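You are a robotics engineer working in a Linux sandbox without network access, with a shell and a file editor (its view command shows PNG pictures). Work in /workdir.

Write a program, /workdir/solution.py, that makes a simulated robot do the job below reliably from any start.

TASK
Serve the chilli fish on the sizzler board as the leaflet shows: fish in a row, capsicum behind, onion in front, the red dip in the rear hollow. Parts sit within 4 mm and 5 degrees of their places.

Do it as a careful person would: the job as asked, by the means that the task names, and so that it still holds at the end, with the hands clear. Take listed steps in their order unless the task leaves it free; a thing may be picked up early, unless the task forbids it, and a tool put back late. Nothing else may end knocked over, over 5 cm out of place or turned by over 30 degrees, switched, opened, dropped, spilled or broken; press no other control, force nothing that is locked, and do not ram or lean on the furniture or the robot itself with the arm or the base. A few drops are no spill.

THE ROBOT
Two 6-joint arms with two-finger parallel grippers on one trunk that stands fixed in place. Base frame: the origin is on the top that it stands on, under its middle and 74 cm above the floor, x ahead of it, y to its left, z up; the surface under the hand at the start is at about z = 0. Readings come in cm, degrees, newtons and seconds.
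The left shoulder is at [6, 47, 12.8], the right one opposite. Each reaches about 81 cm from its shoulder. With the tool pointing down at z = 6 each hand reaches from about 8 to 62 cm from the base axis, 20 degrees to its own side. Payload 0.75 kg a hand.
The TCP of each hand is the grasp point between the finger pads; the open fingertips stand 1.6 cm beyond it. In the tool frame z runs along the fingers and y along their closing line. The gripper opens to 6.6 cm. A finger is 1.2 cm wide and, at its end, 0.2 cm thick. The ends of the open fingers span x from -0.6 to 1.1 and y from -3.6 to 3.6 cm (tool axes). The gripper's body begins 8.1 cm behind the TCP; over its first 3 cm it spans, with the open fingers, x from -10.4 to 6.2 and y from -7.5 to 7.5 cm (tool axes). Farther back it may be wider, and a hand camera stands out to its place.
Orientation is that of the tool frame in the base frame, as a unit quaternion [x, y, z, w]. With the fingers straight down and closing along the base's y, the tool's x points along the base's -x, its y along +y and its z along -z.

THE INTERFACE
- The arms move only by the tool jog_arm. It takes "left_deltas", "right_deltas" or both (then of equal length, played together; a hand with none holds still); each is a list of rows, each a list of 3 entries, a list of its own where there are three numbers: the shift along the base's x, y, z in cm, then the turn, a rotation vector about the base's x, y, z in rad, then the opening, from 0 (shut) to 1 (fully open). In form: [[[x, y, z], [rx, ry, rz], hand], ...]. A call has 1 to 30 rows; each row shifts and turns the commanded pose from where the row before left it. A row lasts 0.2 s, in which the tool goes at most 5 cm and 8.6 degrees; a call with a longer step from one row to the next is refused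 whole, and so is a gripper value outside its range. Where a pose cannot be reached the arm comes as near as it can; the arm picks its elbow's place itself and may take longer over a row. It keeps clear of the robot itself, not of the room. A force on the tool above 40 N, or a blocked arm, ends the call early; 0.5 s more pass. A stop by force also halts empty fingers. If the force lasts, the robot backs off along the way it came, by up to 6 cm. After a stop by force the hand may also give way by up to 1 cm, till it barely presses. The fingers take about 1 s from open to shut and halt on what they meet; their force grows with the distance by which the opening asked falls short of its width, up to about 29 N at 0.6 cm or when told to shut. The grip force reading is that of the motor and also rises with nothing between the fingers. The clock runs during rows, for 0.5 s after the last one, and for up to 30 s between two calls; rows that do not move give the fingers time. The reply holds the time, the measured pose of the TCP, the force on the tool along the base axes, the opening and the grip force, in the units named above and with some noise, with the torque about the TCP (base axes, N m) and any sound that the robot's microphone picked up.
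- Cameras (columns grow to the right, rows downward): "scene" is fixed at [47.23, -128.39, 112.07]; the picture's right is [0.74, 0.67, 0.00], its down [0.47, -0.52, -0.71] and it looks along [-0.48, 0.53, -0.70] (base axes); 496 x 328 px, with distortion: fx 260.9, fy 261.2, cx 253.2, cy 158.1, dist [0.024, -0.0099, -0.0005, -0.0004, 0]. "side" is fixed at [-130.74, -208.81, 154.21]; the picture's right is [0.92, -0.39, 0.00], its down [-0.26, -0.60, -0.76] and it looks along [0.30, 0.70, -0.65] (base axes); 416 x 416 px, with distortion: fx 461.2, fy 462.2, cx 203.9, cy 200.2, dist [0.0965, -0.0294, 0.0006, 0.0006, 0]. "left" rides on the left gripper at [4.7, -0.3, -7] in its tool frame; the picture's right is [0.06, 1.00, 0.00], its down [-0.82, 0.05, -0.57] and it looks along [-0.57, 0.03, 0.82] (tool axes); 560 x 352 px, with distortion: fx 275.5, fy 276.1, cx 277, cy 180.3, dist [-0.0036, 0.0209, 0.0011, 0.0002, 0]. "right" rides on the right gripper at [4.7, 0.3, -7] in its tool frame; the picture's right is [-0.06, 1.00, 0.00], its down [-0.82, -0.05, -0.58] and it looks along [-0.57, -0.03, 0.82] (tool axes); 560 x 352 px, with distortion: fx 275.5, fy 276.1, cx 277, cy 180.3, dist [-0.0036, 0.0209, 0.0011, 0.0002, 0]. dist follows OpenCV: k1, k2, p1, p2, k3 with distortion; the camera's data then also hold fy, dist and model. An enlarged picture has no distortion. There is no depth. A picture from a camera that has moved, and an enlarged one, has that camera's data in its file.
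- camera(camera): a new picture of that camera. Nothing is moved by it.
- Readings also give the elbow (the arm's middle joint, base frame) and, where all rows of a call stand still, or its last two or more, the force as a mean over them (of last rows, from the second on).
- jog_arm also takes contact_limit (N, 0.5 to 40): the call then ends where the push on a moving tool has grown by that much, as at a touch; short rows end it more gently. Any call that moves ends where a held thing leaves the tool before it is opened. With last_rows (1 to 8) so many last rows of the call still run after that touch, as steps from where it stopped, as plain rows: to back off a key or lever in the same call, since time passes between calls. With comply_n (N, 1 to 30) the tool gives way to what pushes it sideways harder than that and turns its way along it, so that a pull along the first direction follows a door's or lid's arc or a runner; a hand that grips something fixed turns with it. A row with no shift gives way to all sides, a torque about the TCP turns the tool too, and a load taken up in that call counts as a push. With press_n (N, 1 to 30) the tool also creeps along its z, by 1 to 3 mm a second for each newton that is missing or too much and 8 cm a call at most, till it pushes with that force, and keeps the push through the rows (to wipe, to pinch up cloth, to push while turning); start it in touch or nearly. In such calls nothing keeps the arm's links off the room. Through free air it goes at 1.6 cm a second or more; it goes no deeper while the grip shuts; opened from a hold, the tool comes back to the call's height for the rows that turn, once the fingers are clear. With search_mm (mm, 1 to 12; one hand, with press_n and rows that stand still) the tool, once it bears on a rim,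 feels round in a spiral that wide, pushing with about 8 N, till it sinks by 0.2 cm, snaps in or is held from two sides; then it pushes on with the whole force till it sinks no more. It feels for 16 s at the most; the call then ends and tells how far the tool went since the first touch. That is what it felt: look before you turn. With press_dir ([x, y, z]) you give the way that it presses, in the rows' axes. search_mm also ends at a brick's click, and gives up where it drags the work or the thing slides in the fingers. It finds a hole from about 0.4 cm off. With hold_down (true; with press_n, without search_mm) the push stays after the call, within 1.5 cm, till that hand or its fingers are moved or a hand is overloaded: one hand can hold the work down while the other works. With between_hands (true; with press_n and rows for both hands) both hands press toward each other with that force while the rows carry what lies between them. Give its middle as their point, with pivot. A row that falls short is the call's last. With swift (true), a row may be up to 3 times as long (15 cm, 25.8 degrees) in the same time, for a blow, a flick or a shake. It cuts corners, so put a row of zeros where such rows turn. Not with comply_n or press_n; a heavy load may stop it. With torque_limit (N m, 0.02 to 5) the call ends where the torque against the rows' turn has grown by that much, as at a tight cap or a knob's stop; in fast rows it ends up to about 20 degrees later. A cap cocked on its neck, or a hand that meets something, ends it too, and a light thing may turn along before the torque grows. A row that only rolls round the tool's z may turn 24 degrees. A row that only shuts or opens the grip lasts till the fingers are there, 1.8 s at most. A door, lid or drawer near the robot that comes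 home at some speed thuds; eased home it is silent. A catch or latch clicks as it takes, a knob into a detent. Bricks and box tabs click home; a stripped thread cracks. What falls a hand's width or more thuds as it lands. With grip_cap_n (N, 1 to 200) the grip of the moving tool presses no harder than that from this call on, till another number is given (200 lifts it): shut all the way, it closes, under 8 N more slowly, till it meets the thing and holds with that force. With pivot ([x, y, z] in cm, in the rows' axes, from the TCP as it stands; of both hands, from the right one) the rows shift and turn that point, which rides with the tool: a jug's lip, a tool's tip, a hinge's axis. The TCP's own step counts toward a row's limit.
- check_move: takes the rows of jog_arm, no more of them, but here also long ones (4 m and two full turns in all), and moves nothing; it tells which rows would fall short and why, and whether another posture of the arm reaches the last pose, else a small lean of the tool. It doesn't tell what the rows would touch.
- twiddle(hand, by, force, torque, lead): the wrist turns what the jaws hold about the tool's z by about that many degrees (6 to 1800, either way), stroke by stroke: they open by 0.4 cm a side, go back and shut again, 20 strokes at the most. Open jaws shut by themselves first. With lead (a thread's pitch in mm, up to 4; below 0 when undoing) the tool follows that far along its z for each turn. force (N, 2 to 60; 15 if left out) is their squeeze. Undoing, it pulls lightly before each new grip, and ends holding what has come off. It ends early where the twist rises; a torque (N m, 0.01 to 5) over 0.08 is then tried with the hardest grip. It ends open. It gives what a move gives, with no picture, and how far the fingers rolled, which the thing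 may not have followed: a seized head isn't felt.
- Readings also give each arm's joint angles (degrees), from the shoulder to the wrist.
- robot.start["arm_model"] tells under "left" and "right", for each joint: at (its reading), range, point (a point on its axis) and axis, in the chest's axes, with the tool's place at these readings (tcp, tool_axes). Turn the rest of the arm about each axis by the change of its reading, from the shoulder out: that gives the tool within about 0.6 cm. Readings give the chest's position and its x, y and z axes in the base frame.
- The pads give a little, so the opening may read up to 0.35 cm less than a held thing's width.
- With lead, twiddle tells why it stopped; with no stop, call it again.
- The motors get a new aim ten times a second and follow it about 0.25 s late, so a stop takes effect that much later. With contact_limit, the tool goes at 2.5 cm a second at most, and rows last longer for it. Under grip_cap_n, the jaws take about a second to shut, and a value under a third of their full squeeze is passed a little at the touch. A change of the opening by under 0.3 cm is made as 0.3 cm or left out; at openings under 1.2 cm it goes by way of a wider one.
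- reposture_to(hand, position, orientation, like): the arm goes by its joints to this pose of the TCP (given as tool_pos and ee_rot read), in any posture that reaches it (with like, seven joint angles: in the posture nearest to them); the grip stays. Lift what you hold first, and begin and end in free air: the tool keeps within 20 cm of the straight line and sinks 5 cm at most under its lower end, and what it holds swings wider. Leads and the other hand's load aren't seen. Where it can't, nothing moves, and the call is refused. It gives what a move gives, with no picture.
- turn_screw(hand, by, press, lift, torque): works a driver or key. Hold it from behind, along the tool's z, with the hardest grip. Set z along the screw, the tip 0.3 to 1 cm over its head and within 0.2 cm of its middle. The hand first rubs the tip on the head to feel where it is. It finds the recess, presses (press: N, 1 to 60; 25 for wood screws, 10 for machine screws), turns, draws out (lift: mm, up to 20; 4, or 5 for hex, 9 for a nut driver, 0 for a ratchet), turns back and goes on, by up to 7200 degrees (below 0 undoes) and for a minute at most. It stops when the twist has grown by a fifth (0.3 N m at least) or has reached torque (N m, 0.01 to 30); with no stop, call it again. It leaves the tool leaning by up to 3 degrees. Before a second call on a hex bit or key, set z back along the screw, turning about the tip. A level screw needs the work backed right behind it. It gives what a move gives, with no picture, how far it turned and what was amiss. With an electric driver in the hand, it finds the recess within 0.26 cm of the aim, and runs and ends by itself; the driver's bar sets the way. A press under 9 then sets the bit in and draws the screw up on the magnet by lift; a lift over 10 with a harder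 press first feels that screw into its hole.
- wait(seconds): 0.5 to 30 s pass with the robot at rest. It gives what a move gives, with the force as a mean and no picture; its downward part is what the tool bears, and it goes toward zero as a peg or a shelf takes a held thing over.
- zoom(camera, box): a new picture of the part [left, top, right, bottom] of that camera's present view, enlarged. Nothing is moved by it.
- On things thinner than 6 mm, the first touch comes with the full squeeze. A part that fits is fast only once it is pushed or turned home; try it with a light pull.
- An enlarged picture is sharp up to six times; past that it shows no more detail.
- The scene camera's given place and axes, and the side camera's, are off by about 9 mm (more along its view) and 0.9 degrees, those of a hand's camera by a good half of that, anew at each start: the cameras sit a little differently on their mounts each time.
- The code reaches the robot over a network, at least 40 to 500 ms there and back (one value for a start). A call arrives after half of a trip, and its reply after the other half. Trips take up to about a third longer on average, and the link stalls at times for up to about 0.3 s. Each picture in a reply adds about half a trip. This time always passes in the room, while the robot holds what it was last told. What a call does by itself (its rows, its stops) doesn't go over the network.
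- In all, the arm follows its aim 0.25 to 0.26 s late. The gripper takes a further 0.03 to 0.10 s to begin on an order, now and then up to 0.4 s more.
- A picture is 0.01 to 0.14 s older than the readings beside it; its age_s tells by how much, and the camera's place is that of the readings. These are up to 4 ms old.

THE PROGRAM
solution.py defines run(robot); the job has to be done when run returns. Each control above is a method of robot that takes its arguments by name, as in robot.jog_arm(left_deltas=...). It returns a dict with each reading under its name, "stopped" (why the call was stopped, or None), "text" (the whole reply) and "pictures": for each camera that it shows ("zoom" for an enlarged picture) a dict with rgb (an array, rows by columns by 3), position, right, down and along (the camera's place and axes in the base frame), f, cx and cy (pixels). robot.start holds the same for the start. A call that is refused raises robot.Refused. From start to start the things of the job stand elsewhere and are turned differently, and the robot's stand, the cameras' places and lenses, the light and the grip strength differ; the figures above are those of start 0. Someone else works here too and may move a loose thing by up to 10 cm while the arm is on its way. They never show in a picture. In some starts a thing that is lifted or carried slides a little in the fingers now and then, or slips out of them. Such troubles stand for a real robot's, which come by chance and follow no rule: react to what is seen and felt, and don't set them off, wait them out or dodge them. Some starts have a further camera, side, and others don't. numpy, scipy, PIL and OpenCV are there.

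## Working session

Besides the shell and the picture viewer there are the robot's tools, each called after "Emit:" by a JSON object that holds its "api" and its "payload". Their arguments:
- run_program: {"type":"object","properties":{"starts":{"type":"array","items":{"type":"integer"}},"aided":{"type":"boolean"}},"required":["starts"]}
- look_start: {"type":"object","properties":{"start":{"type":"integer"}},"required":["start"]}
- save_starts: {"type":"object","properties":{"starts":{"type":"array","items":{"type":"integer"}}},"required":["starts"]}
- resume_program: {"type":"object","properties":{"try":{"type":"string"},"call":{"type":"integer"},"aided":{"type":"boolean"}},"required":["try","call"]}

Start 0 reads:
t: 0.0
left_tool_pos: [32.75, 13.53, 21.44]
left_ee_rot: [0.001, 1.0, 0.005, -0.003]
left_contact_force: [-0.3, 0.1, -0.8]
left_ft_torque: [-0.01, 0.02, 0.01]
left_finger_gap: 6.61
left_finger_force: 0.0
left_joint angles: [51.4, 14.2, 0.0, 73.9, 0.0, 92.6, 51.3]
left_elbow: [14.21, 36.79, 40.4]
right_tool_pos: [33.07, -12.64, 21.42]
right_ee_rot: [-0.001, 1.0, -0.005, -0.004]
right_contact_force: [-0.4, -0.4, -0.4]
right_ft_torque: [0.0, 0.04, 0.03]
right_finger_gap: 6.61
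right_finger_force: 0.2
right_joint angles: [51.8, 16.1, 0.0, 71.2, 0.0, 93.5, 51.6]
right_elbow: [14.71, -35.99, 40.01]
chest position: [-0.03, -0.01, 12.81]
chest axes: [[1.0, 0.0, 0.0], [0.0, 1.0, 0.0], [0.0, 0.0, 1.0]]
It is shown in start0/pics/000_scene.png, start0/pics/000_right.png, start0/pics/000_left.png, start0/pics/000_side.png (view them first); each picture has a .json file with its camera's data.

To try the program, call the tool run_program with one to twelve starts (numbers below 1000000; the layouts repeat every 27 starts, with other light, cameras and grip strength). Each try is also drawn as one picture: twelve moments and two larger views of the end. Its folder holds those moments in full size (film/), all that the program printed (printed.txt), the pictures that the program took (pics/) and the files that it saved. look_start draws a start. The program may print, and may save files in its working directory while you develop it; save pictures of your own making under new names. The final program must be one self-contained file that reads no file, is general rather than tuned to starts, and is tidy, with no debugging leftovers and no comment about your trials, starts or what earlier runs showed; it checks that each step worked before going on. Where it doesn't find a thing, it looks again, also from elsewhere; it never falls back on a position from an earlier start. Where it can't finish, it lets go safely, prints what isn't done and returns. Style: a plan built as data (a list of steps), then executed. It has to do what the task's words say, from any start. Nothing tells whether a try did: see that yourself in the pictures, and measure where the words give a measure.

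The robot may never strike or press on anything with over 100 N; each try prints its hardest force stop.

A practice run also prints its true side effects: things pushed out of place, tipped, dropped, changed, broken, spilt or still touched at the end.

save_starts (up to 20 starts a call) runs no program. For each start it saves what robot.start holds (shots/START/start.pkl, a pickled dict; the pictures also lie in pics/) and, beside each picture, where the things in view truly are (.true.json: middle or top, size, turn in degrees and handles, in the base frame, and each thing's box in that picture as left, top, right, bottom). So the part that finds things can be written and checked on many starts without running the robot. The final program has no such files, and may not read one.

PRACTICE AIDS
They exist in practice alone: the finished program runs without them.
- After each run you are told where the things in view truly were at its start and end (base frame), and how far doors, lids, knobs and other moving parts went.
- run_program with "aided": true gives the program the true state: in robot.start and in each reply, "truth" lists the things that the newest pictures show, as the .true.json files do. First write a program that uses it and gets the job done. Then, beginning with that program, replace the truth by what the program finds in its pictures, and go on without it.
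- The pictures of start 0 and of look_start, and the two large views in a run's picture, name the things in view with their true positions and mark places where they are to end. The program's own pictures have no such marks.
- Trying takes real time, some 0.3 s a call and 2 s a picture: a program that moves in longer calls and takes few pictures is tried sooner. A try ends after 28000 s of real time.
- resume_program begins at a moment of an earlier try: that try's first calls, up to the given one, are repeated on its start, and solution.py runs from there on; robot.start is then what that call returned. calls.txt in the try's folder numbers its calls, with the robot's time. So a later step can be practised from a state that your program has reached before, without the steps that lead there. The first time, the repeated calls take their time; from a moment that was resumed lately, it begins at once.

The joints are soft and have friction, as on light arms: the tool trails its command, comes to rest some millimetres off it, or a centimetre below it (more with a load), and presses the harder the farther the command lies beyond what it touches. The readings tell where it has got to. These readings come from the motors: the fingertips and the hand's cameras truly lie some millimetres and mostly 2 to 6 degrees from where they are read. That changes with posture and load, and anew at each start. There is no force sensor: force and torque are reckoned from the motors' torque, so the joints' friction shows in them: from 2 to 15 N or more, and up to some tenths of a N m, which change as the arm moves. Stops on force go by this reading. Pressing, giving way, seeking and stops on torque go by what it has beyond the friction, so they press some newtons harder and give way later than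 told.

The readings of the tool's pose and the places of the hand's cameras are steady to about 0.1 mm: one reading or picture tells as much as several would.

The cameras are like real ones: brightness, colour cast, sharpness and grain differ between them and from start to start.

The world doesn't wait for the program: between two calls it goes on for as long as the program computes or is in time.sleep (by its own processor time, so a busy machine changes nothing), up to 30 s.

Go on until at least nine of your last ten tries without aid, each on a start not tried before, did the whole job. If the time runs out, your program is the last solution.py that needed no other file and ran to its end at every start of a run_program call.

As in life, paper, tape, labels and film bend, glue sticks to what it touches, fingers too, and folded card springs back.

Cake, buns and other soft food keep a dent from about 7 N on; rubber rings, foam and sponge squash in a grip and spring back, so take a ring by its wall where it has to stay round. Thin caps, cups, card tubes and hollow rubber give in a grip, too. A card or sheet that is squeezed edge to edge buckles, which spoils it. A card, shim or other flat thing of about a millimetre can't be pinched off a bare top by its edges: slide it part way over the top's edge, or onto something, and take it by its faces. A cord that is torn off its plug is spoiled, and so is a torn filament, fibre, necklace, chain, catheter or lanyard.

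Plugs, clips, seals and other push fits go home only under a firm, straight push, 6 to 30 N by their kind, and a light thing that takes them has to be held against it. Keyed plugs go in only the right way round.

```bash
cd /workdir; ls -laR . | head -60; for f in start0/pics/*.json; do echo $f; cat $f; echo; done; nproc; free -g; python3 -c "import numpy, scipy, cv2, PIL; print(numpy.__version__, scipy.__version__, cv2.__version__, PIL.__version__)"; pip list 2>/dev/null
```

```text
.:
total 16
drwxr-xr-x  4 agent agent 4096 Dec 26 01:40 .
drwxr-xr-x 22 root  root  4096 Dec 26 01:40 ..
drwxr-xr-x  2 agent agent 4096 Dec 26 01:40 pics
drwxr-xr-x  3 agent agent 4096 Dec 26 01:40 start0

./pics:
total 8
drwxr-xr-x 2 agent agent 4096 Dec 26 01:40 .
drwxr-xr-x 4 agent agent 4096 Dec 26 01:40 ..

./start0:
total 12
drwxr-xr-x 3 agent agent 4096 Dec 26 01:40 .
drwxr-xr-x 4 agent agent 4096 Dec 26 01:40 ..
drwxr-xr-x 2 agent agent 4096 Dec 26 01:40 pics

./start0/pics:
total 1128
drwxr-xr-x 2 agent agent   4096 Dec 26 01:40 .
drwxr-xr-x 3 agent agent   4096 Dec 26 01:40 ..
-rw-r--r-- 1 agent agent    273 Jan  1  1970 000_left.json
-rw-r--r-- 1 agent agent 260964 Jan  1  1970 000_left.png
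-rw-r--r-- 1 agent agent    275 Jan  1  1970 000_right.json
-rw-r--r-- 1 agent agent 283857 Jan  1  1970 000_right.png
-rw-r--r-- 1 agent agent    276 Jan  1  1970 000_scene.json
-rw-r--r-- 1 agent agent 272243 Jan  1  1970 000_scene.png
-rw-r--r-- 1 agent agent    278 Jan  1  1970 000_side.json
-rw-r--r-- 1 agent agent 306302 Jan  1  1970 000_side.png
start0/pics/000_left.json
{"position": [28.12, 13.16, 28.51], "right": [-0.0567, 0.9983, 0.0097], "down": [0.8209, 0.0411, 0.5696], "along": [0.5683, 0.0403, -0.8218], "f": 275.5, "cx": 277.0, "cy": 180.3, "fy": 276.1, "dist": [-0.0036, 0.0209, 0.0011, 0.0002, 0], "model": "radial", "age_s": 0.091}
start0/pics/000_right.json
{"position": [28.42, -12.27, 28.51], "right": [0.0602, 0.9982, -0.0107], "down": [0.8215, -0.0434, 0.5686], "along": [0.5671, -0.043, -0.8225], "f": 275.5, "cx": 277.0, "cy": 180.3, "fy": 276.1, "dist": [-0.0036, 0.0209, 0.0011, 0.0002, 0], "model": "radial", "age_s": 0.091}
start0/pics/000_scene.json
{"position": [47.23, -128.39, 112.07], "right": [0.7434, 0.6689, 0.0], "down": [0.4678, -0.5198, -0.7148], "along": [-0.4782, 0.5314, -0.6993], "f": 260.9, "cx": 253.2, "cy": 158.1, "fy": 261.2, "dist": [0.024, -0.0099, -0.0005, -0.0004, 0], "model": "radial", "age_s": 0.097}
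start0/pics/000_side.json
{"position": [-130.74, -208.81, 154.21], "right": [0.9199, -0.3922, 0.0], "down": [-0.2556, -0.5994, -0.7586], "along": [0.2975, 0.6978, -0.6516], "f": 461.2, "cx": 203.9, "cy": 200.2, "fy": 462.2, "dist": [0.0965, -0.0294, 0.0006, 0.0006, 0], "model": "radial", "age_s": 0.087}
2
               total        used        free      shared  buff/cache   available
Mem:               3           0           3           0           0           3
Swap:              0           0           0
2.3.5 1.16.1 4.12.0 12.3.0
```

View /workdir/start0/pics/000_scene.png

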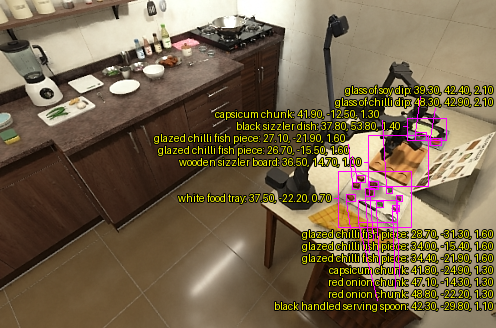

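View /workdir/start0/pics/000_right.png

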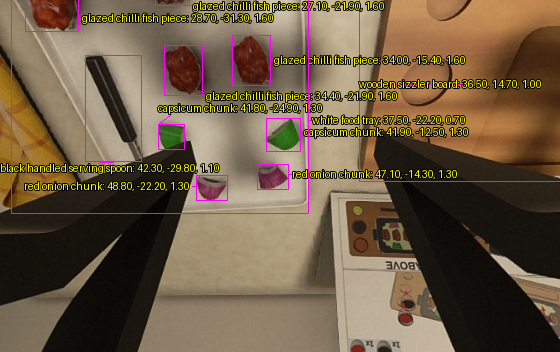

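View /workdir/start0/pics/000_left.png

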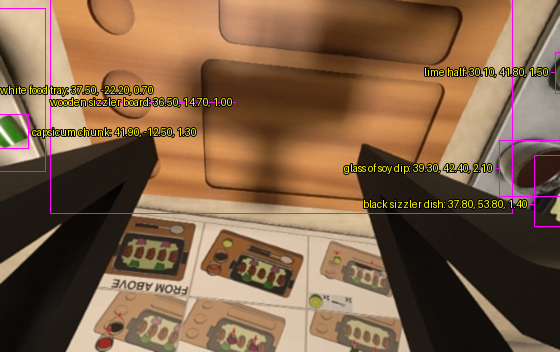

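View /workdir/start0/pics/000_side.png

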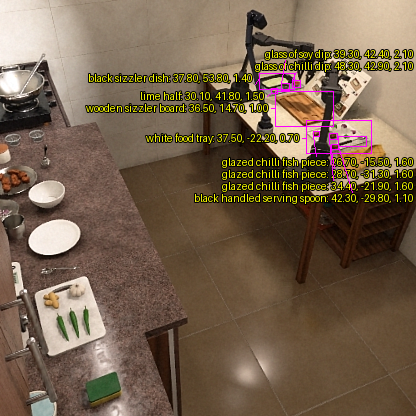

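Emit:
{"api": "save_starts", "payload": {"starts": [0,1,2,3,4,5,6,7,8,9,10,11,12,13,14,15,16,17,18,19]}}

```text
shots/0: start.pkl, pics/000_scene.true.json, pics/000_right.true.json, pics/000_left.true.json, pics/000_side.true.json
shots/1: start.pkl, pics/000_scene.true.json, pics/000_right.true.json, pics/000_left.true.json, pics/000_side.true.json
shots/2: start.pkl, pics/000_scene.true.json, pics/000_right.true.json, pics/000_left.true.json, pics/000_side.true.json
shots/3: start.pkl, pics/000_scene.true.json, pics/000_right.true.json, pics/000_left.true.json, pics/000_side.true.json
shots/4: start.pkl, pics/000_scene.true.json, pics/000_right.true.json, pics/000_left.true.json, pics/000_side.true.json
shots/5: start.pkl, pics/000_scene.true.json, pics/000_right.true.json, pics/000_left.true.json, pics/000_side.true.json
shots/6: start.pkl, pics/000_scene.true.json, pics/000_right.true.json, pics/000_left.true.json, pics/000_side.true.json
shots/7: start.pkl, pics/000_scene.true.json, pics/000_right.true.json, pics/000_left.true.json, pics/000_side.true.json
shots/8: start.pkl, pics/000_scene.true.json, pics/000_right.true.json, pics/000_left.true.json, pics/000_side.true.json
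shots/9: start.pkl, pics/000_scene.true.json, pics/000_right.true.json, pics/000_left.true.json, pics/000_side.true.json
shots/10: start.pkl, pics/000_scene.true.json, pics/000_right.true.json, pics/000_left.true.json, pics/000_side.true.json
shots/11: start.pkl, pics/000_scene.true.json, pics/000_right.true.json, pics/000_left.true.json, pics/000_side.true.json
shots/12: start.pkl, pics/000_scene.true.json, pics/000_right.true.json, pics/000_left.true.json, pics/000_side.true.json
shots/13: start.pkl, pics/000_scene.true.json, pics/000_right.true.json, pics/000_left.true.json, pics/000_side.true.json
shots/14: start.pkl, pics/000_scene.true.json, pics/000_right.true.json, pics/000_left.true.json, pics/000_side.true.json
shots/15: start.pkl, pics/000_scene.true.json, pics/000_right.true.json, pics/000_left.true.json, pics/000_side.true.json
shots/16: start.pkl, pics/000_scene.true.json, pics/000_right.true.json, pics/000_left.true.json, pics/000_side.true.json
shots/17: start.pkl, pics/000_scene.true.json, pics/000_right.true.json, pics/000_left.true.json, pics/000_side.true.json
shots/18: start.pkl, pics/000_scene.true.json, pics/000_right.true.json, pics/000_left.true.json, pics/000_side.true.json
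shots/19: start.pkl, pics/000_scene.true.json, pics/000_right.true.json, pics/000_left.true.json, pics/000_side.true.json
```

Emit:
{"api": "look_start", "payload": {"start": 1}}

```text
t: 0.0
left_tool_pos: [34.58, 7.71, 21.32]
left_ee_rot: [0.001, 1.0, 0.006, -0.005]
left_contact_force: [-0.2, 0.5, -0.8]
left_ft_torque: [-0.04, -0.01, -0.03]
left_finger_gap: 6.61
left_finger_force: 0.2
left_joint angles: [54.0, 27.8, 0.0, 53.1, 0.0, 100.0, 53.8]
left_elbow: [17.3, 31.39, 36.6]
right_tool_pos: [41.99, -30.06, 21.53]
right_ee_rot: [-0.001, 1.0, -0.003, -0.004]
right_contact_force: [-0.6, 0.4, 0.7]
right_ft_torque: [0.02, -0.02, -0.01]
right_finger_gap: 6.61
right_finger_force: 0.2
right_joint angles: [25.2, 7.8, 0.0, 82.6, 0.0, 90.3, 25.1]
right_elbow: [14.98, -42.71, 41.69]
chest position: [0.0, -0.0, 12.8]
chest axes: [[1.0, 0.0, 0.0], [0.0, 1.0, 0.0], [0.0, 0.0, 1.0]]
pictures: runs/002_start1/pics/000_scene.png, runs/002_start1/pics/000_right.png, runs/002_start1/pics/000_left.png, runs/002_start1/pics/000_side.png
```

```bash
cd /workdir; ls shots/0 shots/0/pics; for f in shots/0/pics/*.true.json; do echo $f; cat $f; echo; done; python3 -c "
import pickle
d=pickle.load(open('shots/0/start.pkl','rb'))
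for k,v in d.items():
    if k=='pictures':
        for c,p in v.items(): print(c,{a:(b if a!='rgb' else b.shape) for a,b in p.items()})
    else: print(k,v)
"
```

```text
shots/0:
pics
start.pkl

shots/0/pics:
000_left.json
000_left.png
000_left.true.json
000_right.json
000_right.png
000_right.true.json
000_scene.json
000_scene.png
000_scene.true.json
000_side.json
000_side.png
000_side.true.json
shots/0/pics/000_left.true.json
{"time_s": 0.0, "things": [{"name": "wooden sizzler board", "centre": [36.5, 14.7, 1.0], "size": [36.6, 22.0, 2.0], "yaw": -90.0, "tilt": 0, "foot_top_z": [0.0, 2.0], "box": [50, -4, 512, 213]}, {"name": "black sizzler dish", "centre": [37.8, 53.8, 1.4], "size": [26.6, 14.5, 2.0], "yaw": 4.0, "tilt": 0, "foot_top_z": [0.4, 2.4], "box": [534, 155, 573, 226]}, {"name": "glazed chilli fish piece", "centre": [26.7, -15.5, 1.6], "size": [4.6, 3.1, 2.4], "yaw": -8.0, "tilt": 0, "foot_top_z": [0.4, 2.9]}, {"name": "glazed chilli fish piece", "centre": [27.1, -21.9, 1.6], "size": [4.6, 3.1, 2.4], "yaw": 17.0, "tilt": 0, "foot_top_z": [0.4, 2.9]}, {"name": "glazed chilli fish piece", "centre": [28.7, -31.3, 1.6], "size": [4.6, 3.1, 2.4], "yaw": 150.0, "tilt": 0, "foot_top_z": [0.4, 2.9]}, {"name": "glazed chilli fish piece", "centre": [34.0, -15.4, 1.6], "size": [4.6, 3.1, 2.4], "yaw": 12.0, "tilt": 0, "foot_top_z": [0.4, 2.9]}, {"name": "glazed chilli fish piece", "centre": [34.4, -21.9, 1.6], "size": [4.6, 3.1, 2.4], "yaw": -3.0, "tilt": 0, "foot_top_z": [0.4, 2.9]}, {"name": "capsicum chunk", "centre": [41.9, -12.5, 1.3], "size": [3.8, 2.5, 1.7], "yaw": 125.0, "tilt": 0, "foot_top_z": [0.4, 2.1], "box": [-18, 114, 28, 148]}, {"name": "capsicum chunk", "centre": [41.8, -24.9, 1.3], "size": [3.8, 2.5, 1.7], "yaw": -178.0, "tilt": 0, "foot_top_z": [0.4,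 2.1]}, {"name": "red onion chunk", "centre": [47.1, -14.3, 1.3], "size": [3.8, 2.5, 1.7], "yaw": -73.0, "tilt": 0, "foot_top_z": [0.4, 2.1]}, {"name": "red onion chunk", "centre": [48.8, -22.2, 1.3], "size": [3.8, 2.5, 1.7], "yaw": 69.0, "tilt": 0, "foot_top_z": [0.4, 2.1]}, {"name": "glass of chilli dip", "centre": [48.3, 42.9, 2.1], "size": [5.6, 5.6, 3.4], "yaw": -86.0, "tilt": 0, "foot_top_z": [0.4, 3.8]}, {"name": "glass of soy dip", "centre": [39.3, 42.4, 2.1], "size": [5.6, 5.6, 3.4], "yaw": -86.0, "tilt": 0, "foot_top_z": [0.4, 3.8], "box": [499, 140, 572, 196]}, {"name": "lime half", "centre": [30.1, 41.8, 1.5], "size": [4.0, 4.0, 2.1], "yaw": -86.0, "tilt": 0, "foot_top_z": [0.4, 2.5], "box": [555, 52, 575, 93]}, {"name": "black handled serving spoon", "centre": [42.3, -29.8, 1.1], "size": [18.8, 3.8, 1.4], "yaw": -178.0, "tilt": 0, "foot_top_z": [0.4, 1.8]}, {"name": "white food tray", "centre": [37.5, -22.2, 0.7], "size": [24.0, 30.0, 1.3], "yaw": -88.0, "tilt": 0, "foot_top_z": [0.0, 1.3], "box": [-23, 8, 45, 171]}]}
shots/0/pics/000_right.true.json
{"time_s": 0.0, "things": [{"name": "wooden sizzler board", "centre": [36.5, 14.7, 1.0], "size": [36.6, 22.0, 2.0], "yaw": -90.0, "tilt": 0, "foot_top_z": [0.0, 2.0], "box": [359, -8, 578, 181]}, {"name": "black sizzler dish", "centre": [37.8, 53.8, 1.4], "size": [26.6, 14.5, 2.0], "yaw": 4.0, "tilt": 0, "foot_top_z": [0.4, 2.4]}, {"name": "glazed chilli fish piece", "centre": [26.7, -15.5, 1.6], "size": [4.6, 3.1, 2.4], "yaw": -8.0, "tilt": 0, "foot_top_z": [0.4, 2.9]}, {"name": "glazed chilli fish piece", "centre": [27.1, -21.9, 1.6], "size": [4.6, 3.1, 2.4], "yaw": 17.0, "tilt": 0, "foot_top_z": [0.4, 2.9], "box": [155, -1, 189, 5]}, {"name": "glazed chilli fish piece", "centre": [28.7, -31.3, 1.6], "size": [4.6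, 3.1, 2.4], "yaw": 150.0, "tilt": 0, "foot_top_z": [0.4, 2.9], "box": [25, -5, 78, 31]}, {"name": "glazed chilli fish piece", "centre": [34.0, -15.4, 1.6], "size": [4.6, 3.1, 2.4], "yaw": 12.0, "tilt": 0, "foot_top_z": [0.4, 2.9], "box": [232, 35, 270, 85]}, {"name": "glazed chilli fish piece", "centre": [34.4, -21.9, 1.6], "size": [4.6, 3.1, 2.4], "yaw": -3.0, "tilt": 0, "foot_top_z": [0.4, 2.9], "box": [164, 45, 202, 95]}, {"name": "capsicum chunk", "centre": [41.9, -12.5, 1.3], "size": [3.8, 2.5, 1.7], "yaw": 125.0, "tilt": 0, "foot_top_z": [0.4, 2.1], "box": [266, 118, 300, 151]}, {"name": "capsicum chunk", "centre": [41.8, -24.9, 1.3], "size": [3.8, 2.5, 1.7], "yaw": -178.0, "tilt": 0, "foot_top_z": [0.4, 2.1], "box": [158, 124, 184, 149]}, {"name": "red onion chunk", "centre": [47.1, -14.3, 1.3], "size": [3.8, 2.5, 1.7], "yaw": -73.0, "tilt": 0, "foot_top_z": [0.4, 2.1], "box": [257, 164, 288, 189]}, {"name": "red onion chunk", "centre": [48.8, -22.2, 1.3], "size": [3.8, 2.5, 1.7], "yaw": 69.0, "tilt": 0, "foot_top_z": [0.4, 2.1], "box": [196, 175, 227, 200]}, {"name": "glass of chilli dip", "centre": [48.3, 42.9, 2.1], "size": [5.6, 5.6, 3.4], "yaw": -86.0, "tilt": 0, "foot_top_z": [0.4, 3.8]}, {"name": "glass of soy dip", "centre": [39.3, 42.4, 2.1], "size": [5.6, 5.6, 3.4], "yaw": -86.0, "tilt": 0, "foot_top_z": [0.4, 3.8]}, {"name": "lime half", "centre": [30.1, 41.8, 1.5], "size": [4.0, 4.0, 2.1], "yaw": -86.0, "tilt": 0, "foot_top_z": [0.4, 2.5]}, {"name": "black handled serving spoon", "centre": [42.3, -29.8, 1.1], "size": [18.8, 3.8, 1.4], "yaw": -178.0, "tilt": 0, "foot_top_z": [0.4, 1.8], "box": [85, 55, 141, 161]}, {"name": "white food tray", "centre": [37.5, -22.2, 0.7], "size": [24.0, 30.0, 1.3], "yaw": -88.0, "tilt": 0, "foot_top_z": [0.0, 1.3], "box":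 [11, -6, 308, 213]}]}
shots/0/pics/000_scene.true.json
{"time_s": 0.0, "things": [{"name": "wooden sizzler board", "centre": [36.5, 14.7, 1.0], "size": [36.6, 22.0, 2.0], "yaw": -90.0, "tilt": 0, "foot_top_z": [0.0, 2.0], "box": [368, 135, 428, 186]}, {"name": "black sizzler dish", "centre": [37.8, 53.8, 1.4], "size": [26.6, 14.5, 2.0], "yaw": 4.0, "tilt": 0, "foot_top_z": [0.4, 2.4], "box": [407, 118, 446, 140]}, {"name": "glazed chilli fish piece", "centre": [26.7, -15.5, 1.6], "size": [4.6, 3.1, 2.4], "yaw": -8.0, "tilt": 0, "foot_top_z": [0.4, 2.9], "box": [356, 175, 365, 182]}, {"name": "glazed chilli fish piece", "centre": [27.1, -21.9, 1.6], "size": [4.6, 3.1, 2.4], "yaw": 17.0, "tilt": 0, "foot_top_z": [0.4, 2.9], "box": [352, 182, 360, 189]}, {"name": "glazed chilli fish piece", "centre": [28.7, -31.3, 1.6], "size": [4.6, 3.1, 2.4], "yaw": 150.0, "tilt": 0, "foot_top_z": [0.4, 2.9], "box": [346, 194, 355, 201]}, {"name": "glazed chilli fish piece", "centre": [34.0, -15.4, 1.6], "size": [4.6, 3.1, 2.4], "yaw": 12.0, "tilt": 0, "foot_top_z": [0.4, 2.9], "box": [369, 181, 378, 189]}, {"name": "glazed chilli fish piece", "centre": [34.4, -21.9, 1.6], "size": [4.6, 3.1, 2.4], "yaw": -3.0, "tilt": 0, "foot_top_z": [0.4, 2.9], "box": [365, 188, 374, 196]}, {"name": "capsicum chunk", "centre": [41.9, -12.5, 1.3], "size": [3.8, 2.5, 1.7], "yaw": 125.0, "tilt": 0, "foot_top_z": [0.4, 2.1], "box": [386, 187, 392, 193]}, {"name": "capsicum chunk", "centre": [41.8, -24.9, 1.3], "size": [3.8, 2.5, 1.7], "yaw": -178.0, "tilt": 0, "foot_top_z": [0.4, 2.1], "box": [376, 201, 383, 207]}, {"name": "red onion chunk", "centre": [47.1, -14.3, 1.3], "size": [3.8, 2.5, 1.7], "yaw": -73.0, "tilt": 0, "foot_top_z": [0.4, 2.1], "box": [396, 195, 402, 201]}, {"name": "red onion chunk", "centre":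 [48.8, -22.2, 1.3], "size": [3.8, 2.5, 1.7], "yaw": 69.0, "tilt": 0, "foot_top_z": [0.4, 2.1], "box": [392, 205, 399, 211]}, {"name": "glass of chilli dip", "centre": [48.3, 42.9, 2.1], "size": [5.6, 5.6, 3.4], "yaw": -86.0, "tilt": 0, "foot_top_z": [0.4, 3.8], "box": [430, 138, 441, 145]}, {"name": "glass of soy dip", "centre": [39.3, 42.4, 2.1], "size": [5.6, 5.6, 3.4], "yaw": -86.0, "tilt": 0, "foot_top_z": [0.4, 3.8], "box": [415, 132, 426, 140]}, {"name": "lime half", "centre": [30.1, 41.8, 1.5], "size": [4.0, 4.0, 2.1], "yaw": -86.0, "tilt": 0, "foot_top_z": [0.4, 2.5]}, {"name": "black handled serving spoon", "centre": [42.3, -29.8, 1.1], "size": [18.8, 3.8, 1.4], "yaw": -178.0, "tilt": 0, "foot_top_z": [0.4, 1.8], "box": [358, 200, 397, 222]}, {"name": "white food tray", "centre": [37.5, -22.2, 0.7], "size": [24.0, 30.0, 1.3], "yaw": -88.0, "tilt": 0, "foot_top_z": [0.0, 1.3], "box": [338, 171, 411, 227]}]}
shots/0/pics/000_side.true.json
{"time_s": 0.0, "things": [{"name": "wooden sizzler board", "centre": [36.5, 14.7, 1.0], "size": [36.6, 22.0, 2.0], "yaw": -90.0, "tilt": 0, "foot_top_z": [0.0, 2.0], "box": [275, 91, 333, 126]}, {"name": "black sizzler dish", "centre": [37.8, 53.8, 1.4], "size": [26.6, 14.5, 2.0], "yaw": 4.0, "tilt": 0, "foot_top_z": [0.4, 2.4], "box": [259, 73, 294, 89]}, {"name": "glazed chilli fish piece", "centre": [26.7, -15.5, 1.6], "size": [4.6, 3.1, 2.4], "yaw": -8.0, "tilt": 0, "foot_top_z": [0.4, 2.9], "box": [313, 131, 319, 136]}, {"name": "glazed chilli fish piece", "centre": [27.1, -21.9, 1.6], "size": [4.6, 3.1, 2.4], "yaw": 17.0, "tilt": 0, "foot_top_z": [0.4, 2.9]}, {"name": "glazed chilli fish piece", "centre": [28.7, -31.3, 1.6], "size": [4.6, 3.1, 2.4], "yaw": 150.0, "tilt": 0, "foot_top_z": [0.4, 2.9], "box": [331, 144, 338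, 149]}, {"name": "glazed chilli fish piece", "centre": [34.0, -15.4, 1.6], "size": [4.6, 3.1, 2.4], "yaw": 12.0, "tilt": 0, "foot_top_z": [0.4, 2.9]}, {"name": "glazed chilli fish piece", "centre": [34.4, -21.9, 1.6], "size": [4.6, 3.1, 2.4], "yaw": -3.0, "tilt": 0, "foot_top_z": [0.4, 2.9], "box": [329, 133, 337, 139]}, {"name": "capsicum chunk", "centre": [41.9, -12.5, 1.3], "size": [3.8, 2.5, 1.7], "yaw": 125.0, "tilt": 0, "foot_top_z": [0.4, 2.1]}, {"name": "capsicum chunk", "centre": [41.8, -24.9, 1.3], "size": [3.8, 2.5, 1.7], "yaw": -178.0, "tilt": 0, "foot_top_z": [0.4, 2.1]}, {"name": "red onion chunk", "centre": [47.1, -14.3, 1.3], "size": [3.8, 2.5, 1.7], "yaw": -73.0, "tilt": 0, "foot_top_z": [0.4, 2.1]}, {"name": "red onion chunk", "centre": [48.8, -22.2, 1.3], "size": [3.8, 2.5, 1.7], "yaw": 69.0, "tilt": 0, "foot_top_z": [0.4, 2.1]}, {"name": "glass of chilli dip", "centre": [48.3, 42.9, 2.1], "size": [5.6, 5.6, 3.4], "yaw": -86.0, "tilt": 0, "foot_top_z": [0.4, 3.8], "box": [292, 80, 300, 87]}, {"name": "glass of soy dip", "centre": [39.3, 42.4, 2.1], "size": [5.6, 5.6, 3.4], "yaw": -86.0, "tilt": 0, "foot_top_z": [0.4, 3.8], "box": [281, 83, 289, 90]}, {"name": "lime half", "centre": [30.1, 41.8, 1.5], "size": [4.0, 4.0, 2.1], "yaw": -86.0, "tilt": 0, "foot_top_z": [0.4, 2.5], "box": [271, 88, 277, 93]}, {"name": "black handled serving spoon", "centre": [42.3, -29.8, 1.1], "size": [18.8, 3.8, 1.4], "yaw": -178.0, "tilt": 0, "foot_top_z": [0.4, 1.8], "box": [338, 136, 366, 146]}, {"name": "white food tray", "centre": [37.5, -22.2, 0.7], "size": [24.0, 30.0, 1.3], "yaw": -88.0, "tilt": 0, "foot_top_z": [0.0, 1.3], "box": [306, 120, 371, 153]}]}
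stopped None
text t: 0.0
left_tool_pos: [32.75, 13.53, 21.44]
left_ee_rot: [0.001, 1.0, 0.005, -0.003]
left_contact_force: [-0.3, 0.1, -0.8]
left_ft_torque: [-0.01, 0.02, 0.01]
left_finger_gap: 6.61
left_finger_force: 0.0
left_joint angles: [51.4, 14.2, 0.0, 73.9, 0.0, 92.6, 51.3]
left_elbow: [14.21, 36.79, 40.4]
right_tool_pos: [33.07, -12.64, 21.42]
right_ee_rot: [-0.001, 1.0, -0.005, -0.004]
right_contact_force: [-0.4, -0.4, -0.4]
right_ft_torque: [0.0, 0.04, 0.03]
right_finger_gap: 6.61
right_finger_force: 0.2
right_joint angles: [51.8, 16.1, 0.0, 71.2, 0.0, 93.5, 51.6]
right_elbow: [14.71, -35.99, 40.01]
chest position: [-0.03, -0.01, 12.81]
chest axes: [[1.0, 0.0, 0.0], [0.0, 1.0, 0.0], [0.0, 0.0, 1.0]]
t 0.0
left_tool_pos [32.75, 13.53, 21.44]
left_ee_rot [0.001, 1.0, 0.005, -0.003]
left_contact_force [-0.3, 0.1, -0.8]
left_ft_torque [-0.01, 0.02, 0.01]
left_finger_gap 6.61
left_finger_force 0.0
left_joint angles [51.4, 14.2, 0.0, 73.9, 0.0, 92.6, 51.3]
left_elbow [14.21, 36.79, 40.4]
right_tool_pos [33.07, -12.64, 21.42]
right_ee_rot [-0.001, 1.0, -0.005, -0.004]
right_contact_force [-0.4, -0.4, -0.4]
right_ft_torque [0.0, 0.04, 0.03]
right_finger_gap 6.61
right_finger_force 0.2
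right_joint angles [51.8, 16.1, 0.0, 71.2, 0.0, 93.5, 51.6]
right_elbow [14.71, -35.99, 40.01]
chest position [-0.03, -0.01, 12.81]
chest axes [[1.0, 0.0, 0.0], [0.0, 1.0, 0.0], [0.0, 0.0, 1.0]]
scene {'position': array([  47.23, -128.39,  112.07]), 'right': array([0.7434, 0.6689, 0.    ]), 'down': array([ 0.4678, -0.5198, -0.7148]), 'along': array([-0.4782,  0.5314, -0.6993]), 'f': 260.9, 'cx': 253.2, 'cy': 158.1, 'fy': 261.2, 'dist': array([ 0.024 , -0.0099, -0.0005, -0.0004,  0.    ]), 'model': 'radial', 'age_s': 0.097, 'rgb': (328, 496, 3)}
right {'position': array([ 28.42, -12.27,  28.51]), 'right': array([ 0.0602,  0.9982, -0.0107]), 'down': array([ 0.8215, -0.0434,  0.5686]), 'along': array([ 0.5671, -0.043 , -0.8225]), 'f': 275.5, 'cx': 277.0, 'cy': 180.3, 'fy': 276.1, 'dist': array([-0.0036,  0.0209,  0.0011,  0.0002,  0.    ]), 'model': 'radial', 'age_s': 0.091, 'rgb': (352, 560, 3)}
left {'position': array([28.12, 13.16, 28.51]), 'right': array([-0.0567,  0.9983,  0.0097]), 'down': array([0.8209, 0.0411, 0.5696]), 'along': array([ 0.5683,  0.0403, -0.8218]), 'f': 275.5, 'cx': 277.0, 'cy': 180.3, 'fy': 276.1, 'dist': array([-0.0036,  0.0209,  0.0011,  0.0002,  0.    ]), 'model': 'radial', 'age_s': 0.091, 'rgb': (352, 560, 3)}
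side {'position': array([-130.74, -208.81,  154.21]), 'right': array([ 0.9199, -0.3922,  0.    ]), 'down': array([-0.2556, -0.5994, -0.7586]), 'along': array([ 0.2975,  0.6978, -0.6516]), 'f': 461.2, 'cx': 203.9, 'cy': 200.2, 'fy': 462.2, 'dist': array([ 0.0965, -0.0294,  0.0006,  0.0006,  0.    ]), 'model': 'radial', 'age_s': 0.087, 'rgb': (416, 416, 3)}
arm_model {'left': {'at': [51.36, 14.17, 0.0, 73.93, 0.0, 92.62, 51.26], 'range': [[-175.0, 175.0], [-104.0, 70.0], [0.0, 0.0], [2.0, 178.0], [-175.0, 175.0], [-105.0, 126.0], [-175.0, 175.0]], 'point': [[6.0, 47.0, -4.8], [6.0, 47.0, 0.0], [6.0, 47.0, 0.0], [14.19, 36.75, 27.63], [26.67, 21.14, 28.29], [32.91, 13.34, 28.63], [32.83, 13.44, 18.15]], 'axis': [[0.0, 0.0, -1.0], [0.7811, 0.6245, 0.0], [0.0, 0.0, 0.0], [0.7811, 0.6245, 0.0], [-0.6241, 0.7806, -0.0331], [0.7811, 0.6245, -0.0001], [0.0079, -0.0098, 0.9999]], 'slides': [False, False, False, False, False, False, False], 'tcp': [32.76, 13.53, 8.65], 'tool_axes': [[-1.0, 0.0009, 0.0071], [0.001, 1.0, 0.0098], [-0.0071, 0.0098, -0.9999]]}, 'right': {'at': [51.75, 16.08, 0.0, 71.18, 0.05, 93.5, 51.62], 'range': [[-175.0, 175.0], [-104.0, 70.0], [0.0, 0.0], [2.0, 178.0], [-175.0, 175.0], [-105.0, 126.0], [-175.0, 175.0]], 'point': [[6.0, -47.0, -4.8], [6.0, -47.0, 0.0], [6.0, -47.0, 0.0], [14.69, -35.98, 27.18], [27.05, -20.29, 28.14], [33.24, -12.45, 28.62], [33.14, -12.55, 18.14]], 'axis': [[0.0, 0.0, 1.0], [-0.7854, 0.619, 0.0], [0.0, 0.0, 0.0], [-0.7854, 0.619, 0.0], [0.6183, 0.7845, 0.0478], [-0.7854, 0.619, 0.0008], [-0.0088, -0.0099, -0.9999]], 'slides': [False, False, False, False, False, False, False], 'tcp': [33.07, -12.64, 8.64], 'tool_axes': [[-1.0, -0.0016, 0.0081], [-0.0017, 1.0, -0.0099], [-0.008, -0.0099, -0.9999]]}}
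```

View /workdir/runs/002_start1/pics/000_right.png

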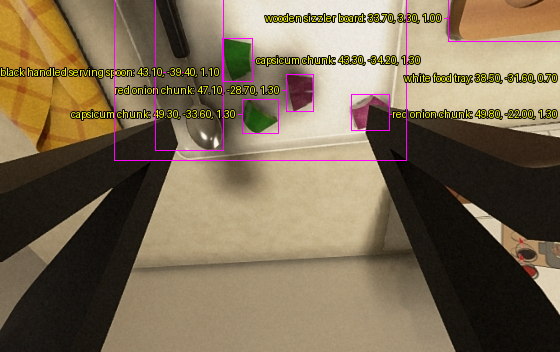

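View /workdir/runs/002_start1/pics/000_left.png

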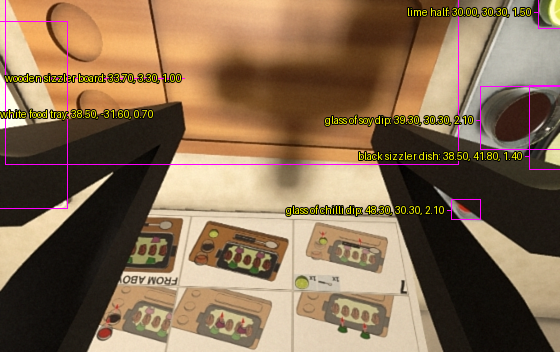

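Emit:
{"api": "save_starts", "payload": {"starts": [20,21,22,23,24,25,26]}}

```text
shots/20: start.pkl, pics/000_scene.true.json, pics/000_right.true.json, pics/000_left.true.json, pics/000_side.true.json
shots/21: start.pkl, pics/000_scene.true.json, pics/000_right.true.json, pics/000_left.true.json, pics/000_side.true.json
shots/22: start.pkl, pics/000_scene.true.json, pics/000_right.true.json, pics/000_left.true.json, pics/000_side.true.json
shots/23: start.pkl, pics/000_scene.true.json, pics/000_right.true.json, pics/000_left.true.json, pics/000_side.true.json
shots/24: start.pkl, pics/000_scene.true.json, pics/000_right.true.json, pics/000_left.true.json, pics/000_side.true.json
shots/25: start.pkl, pics/000_scene.true.json, pics/000_right.true.json, pics/000_left.true.json, pics/000_side.true.json
shots/26: start.pkl, pics/000_scene.true.json, pics/000_right.true.json, pics/000_left.true.json, pics/000_side.true.json
```

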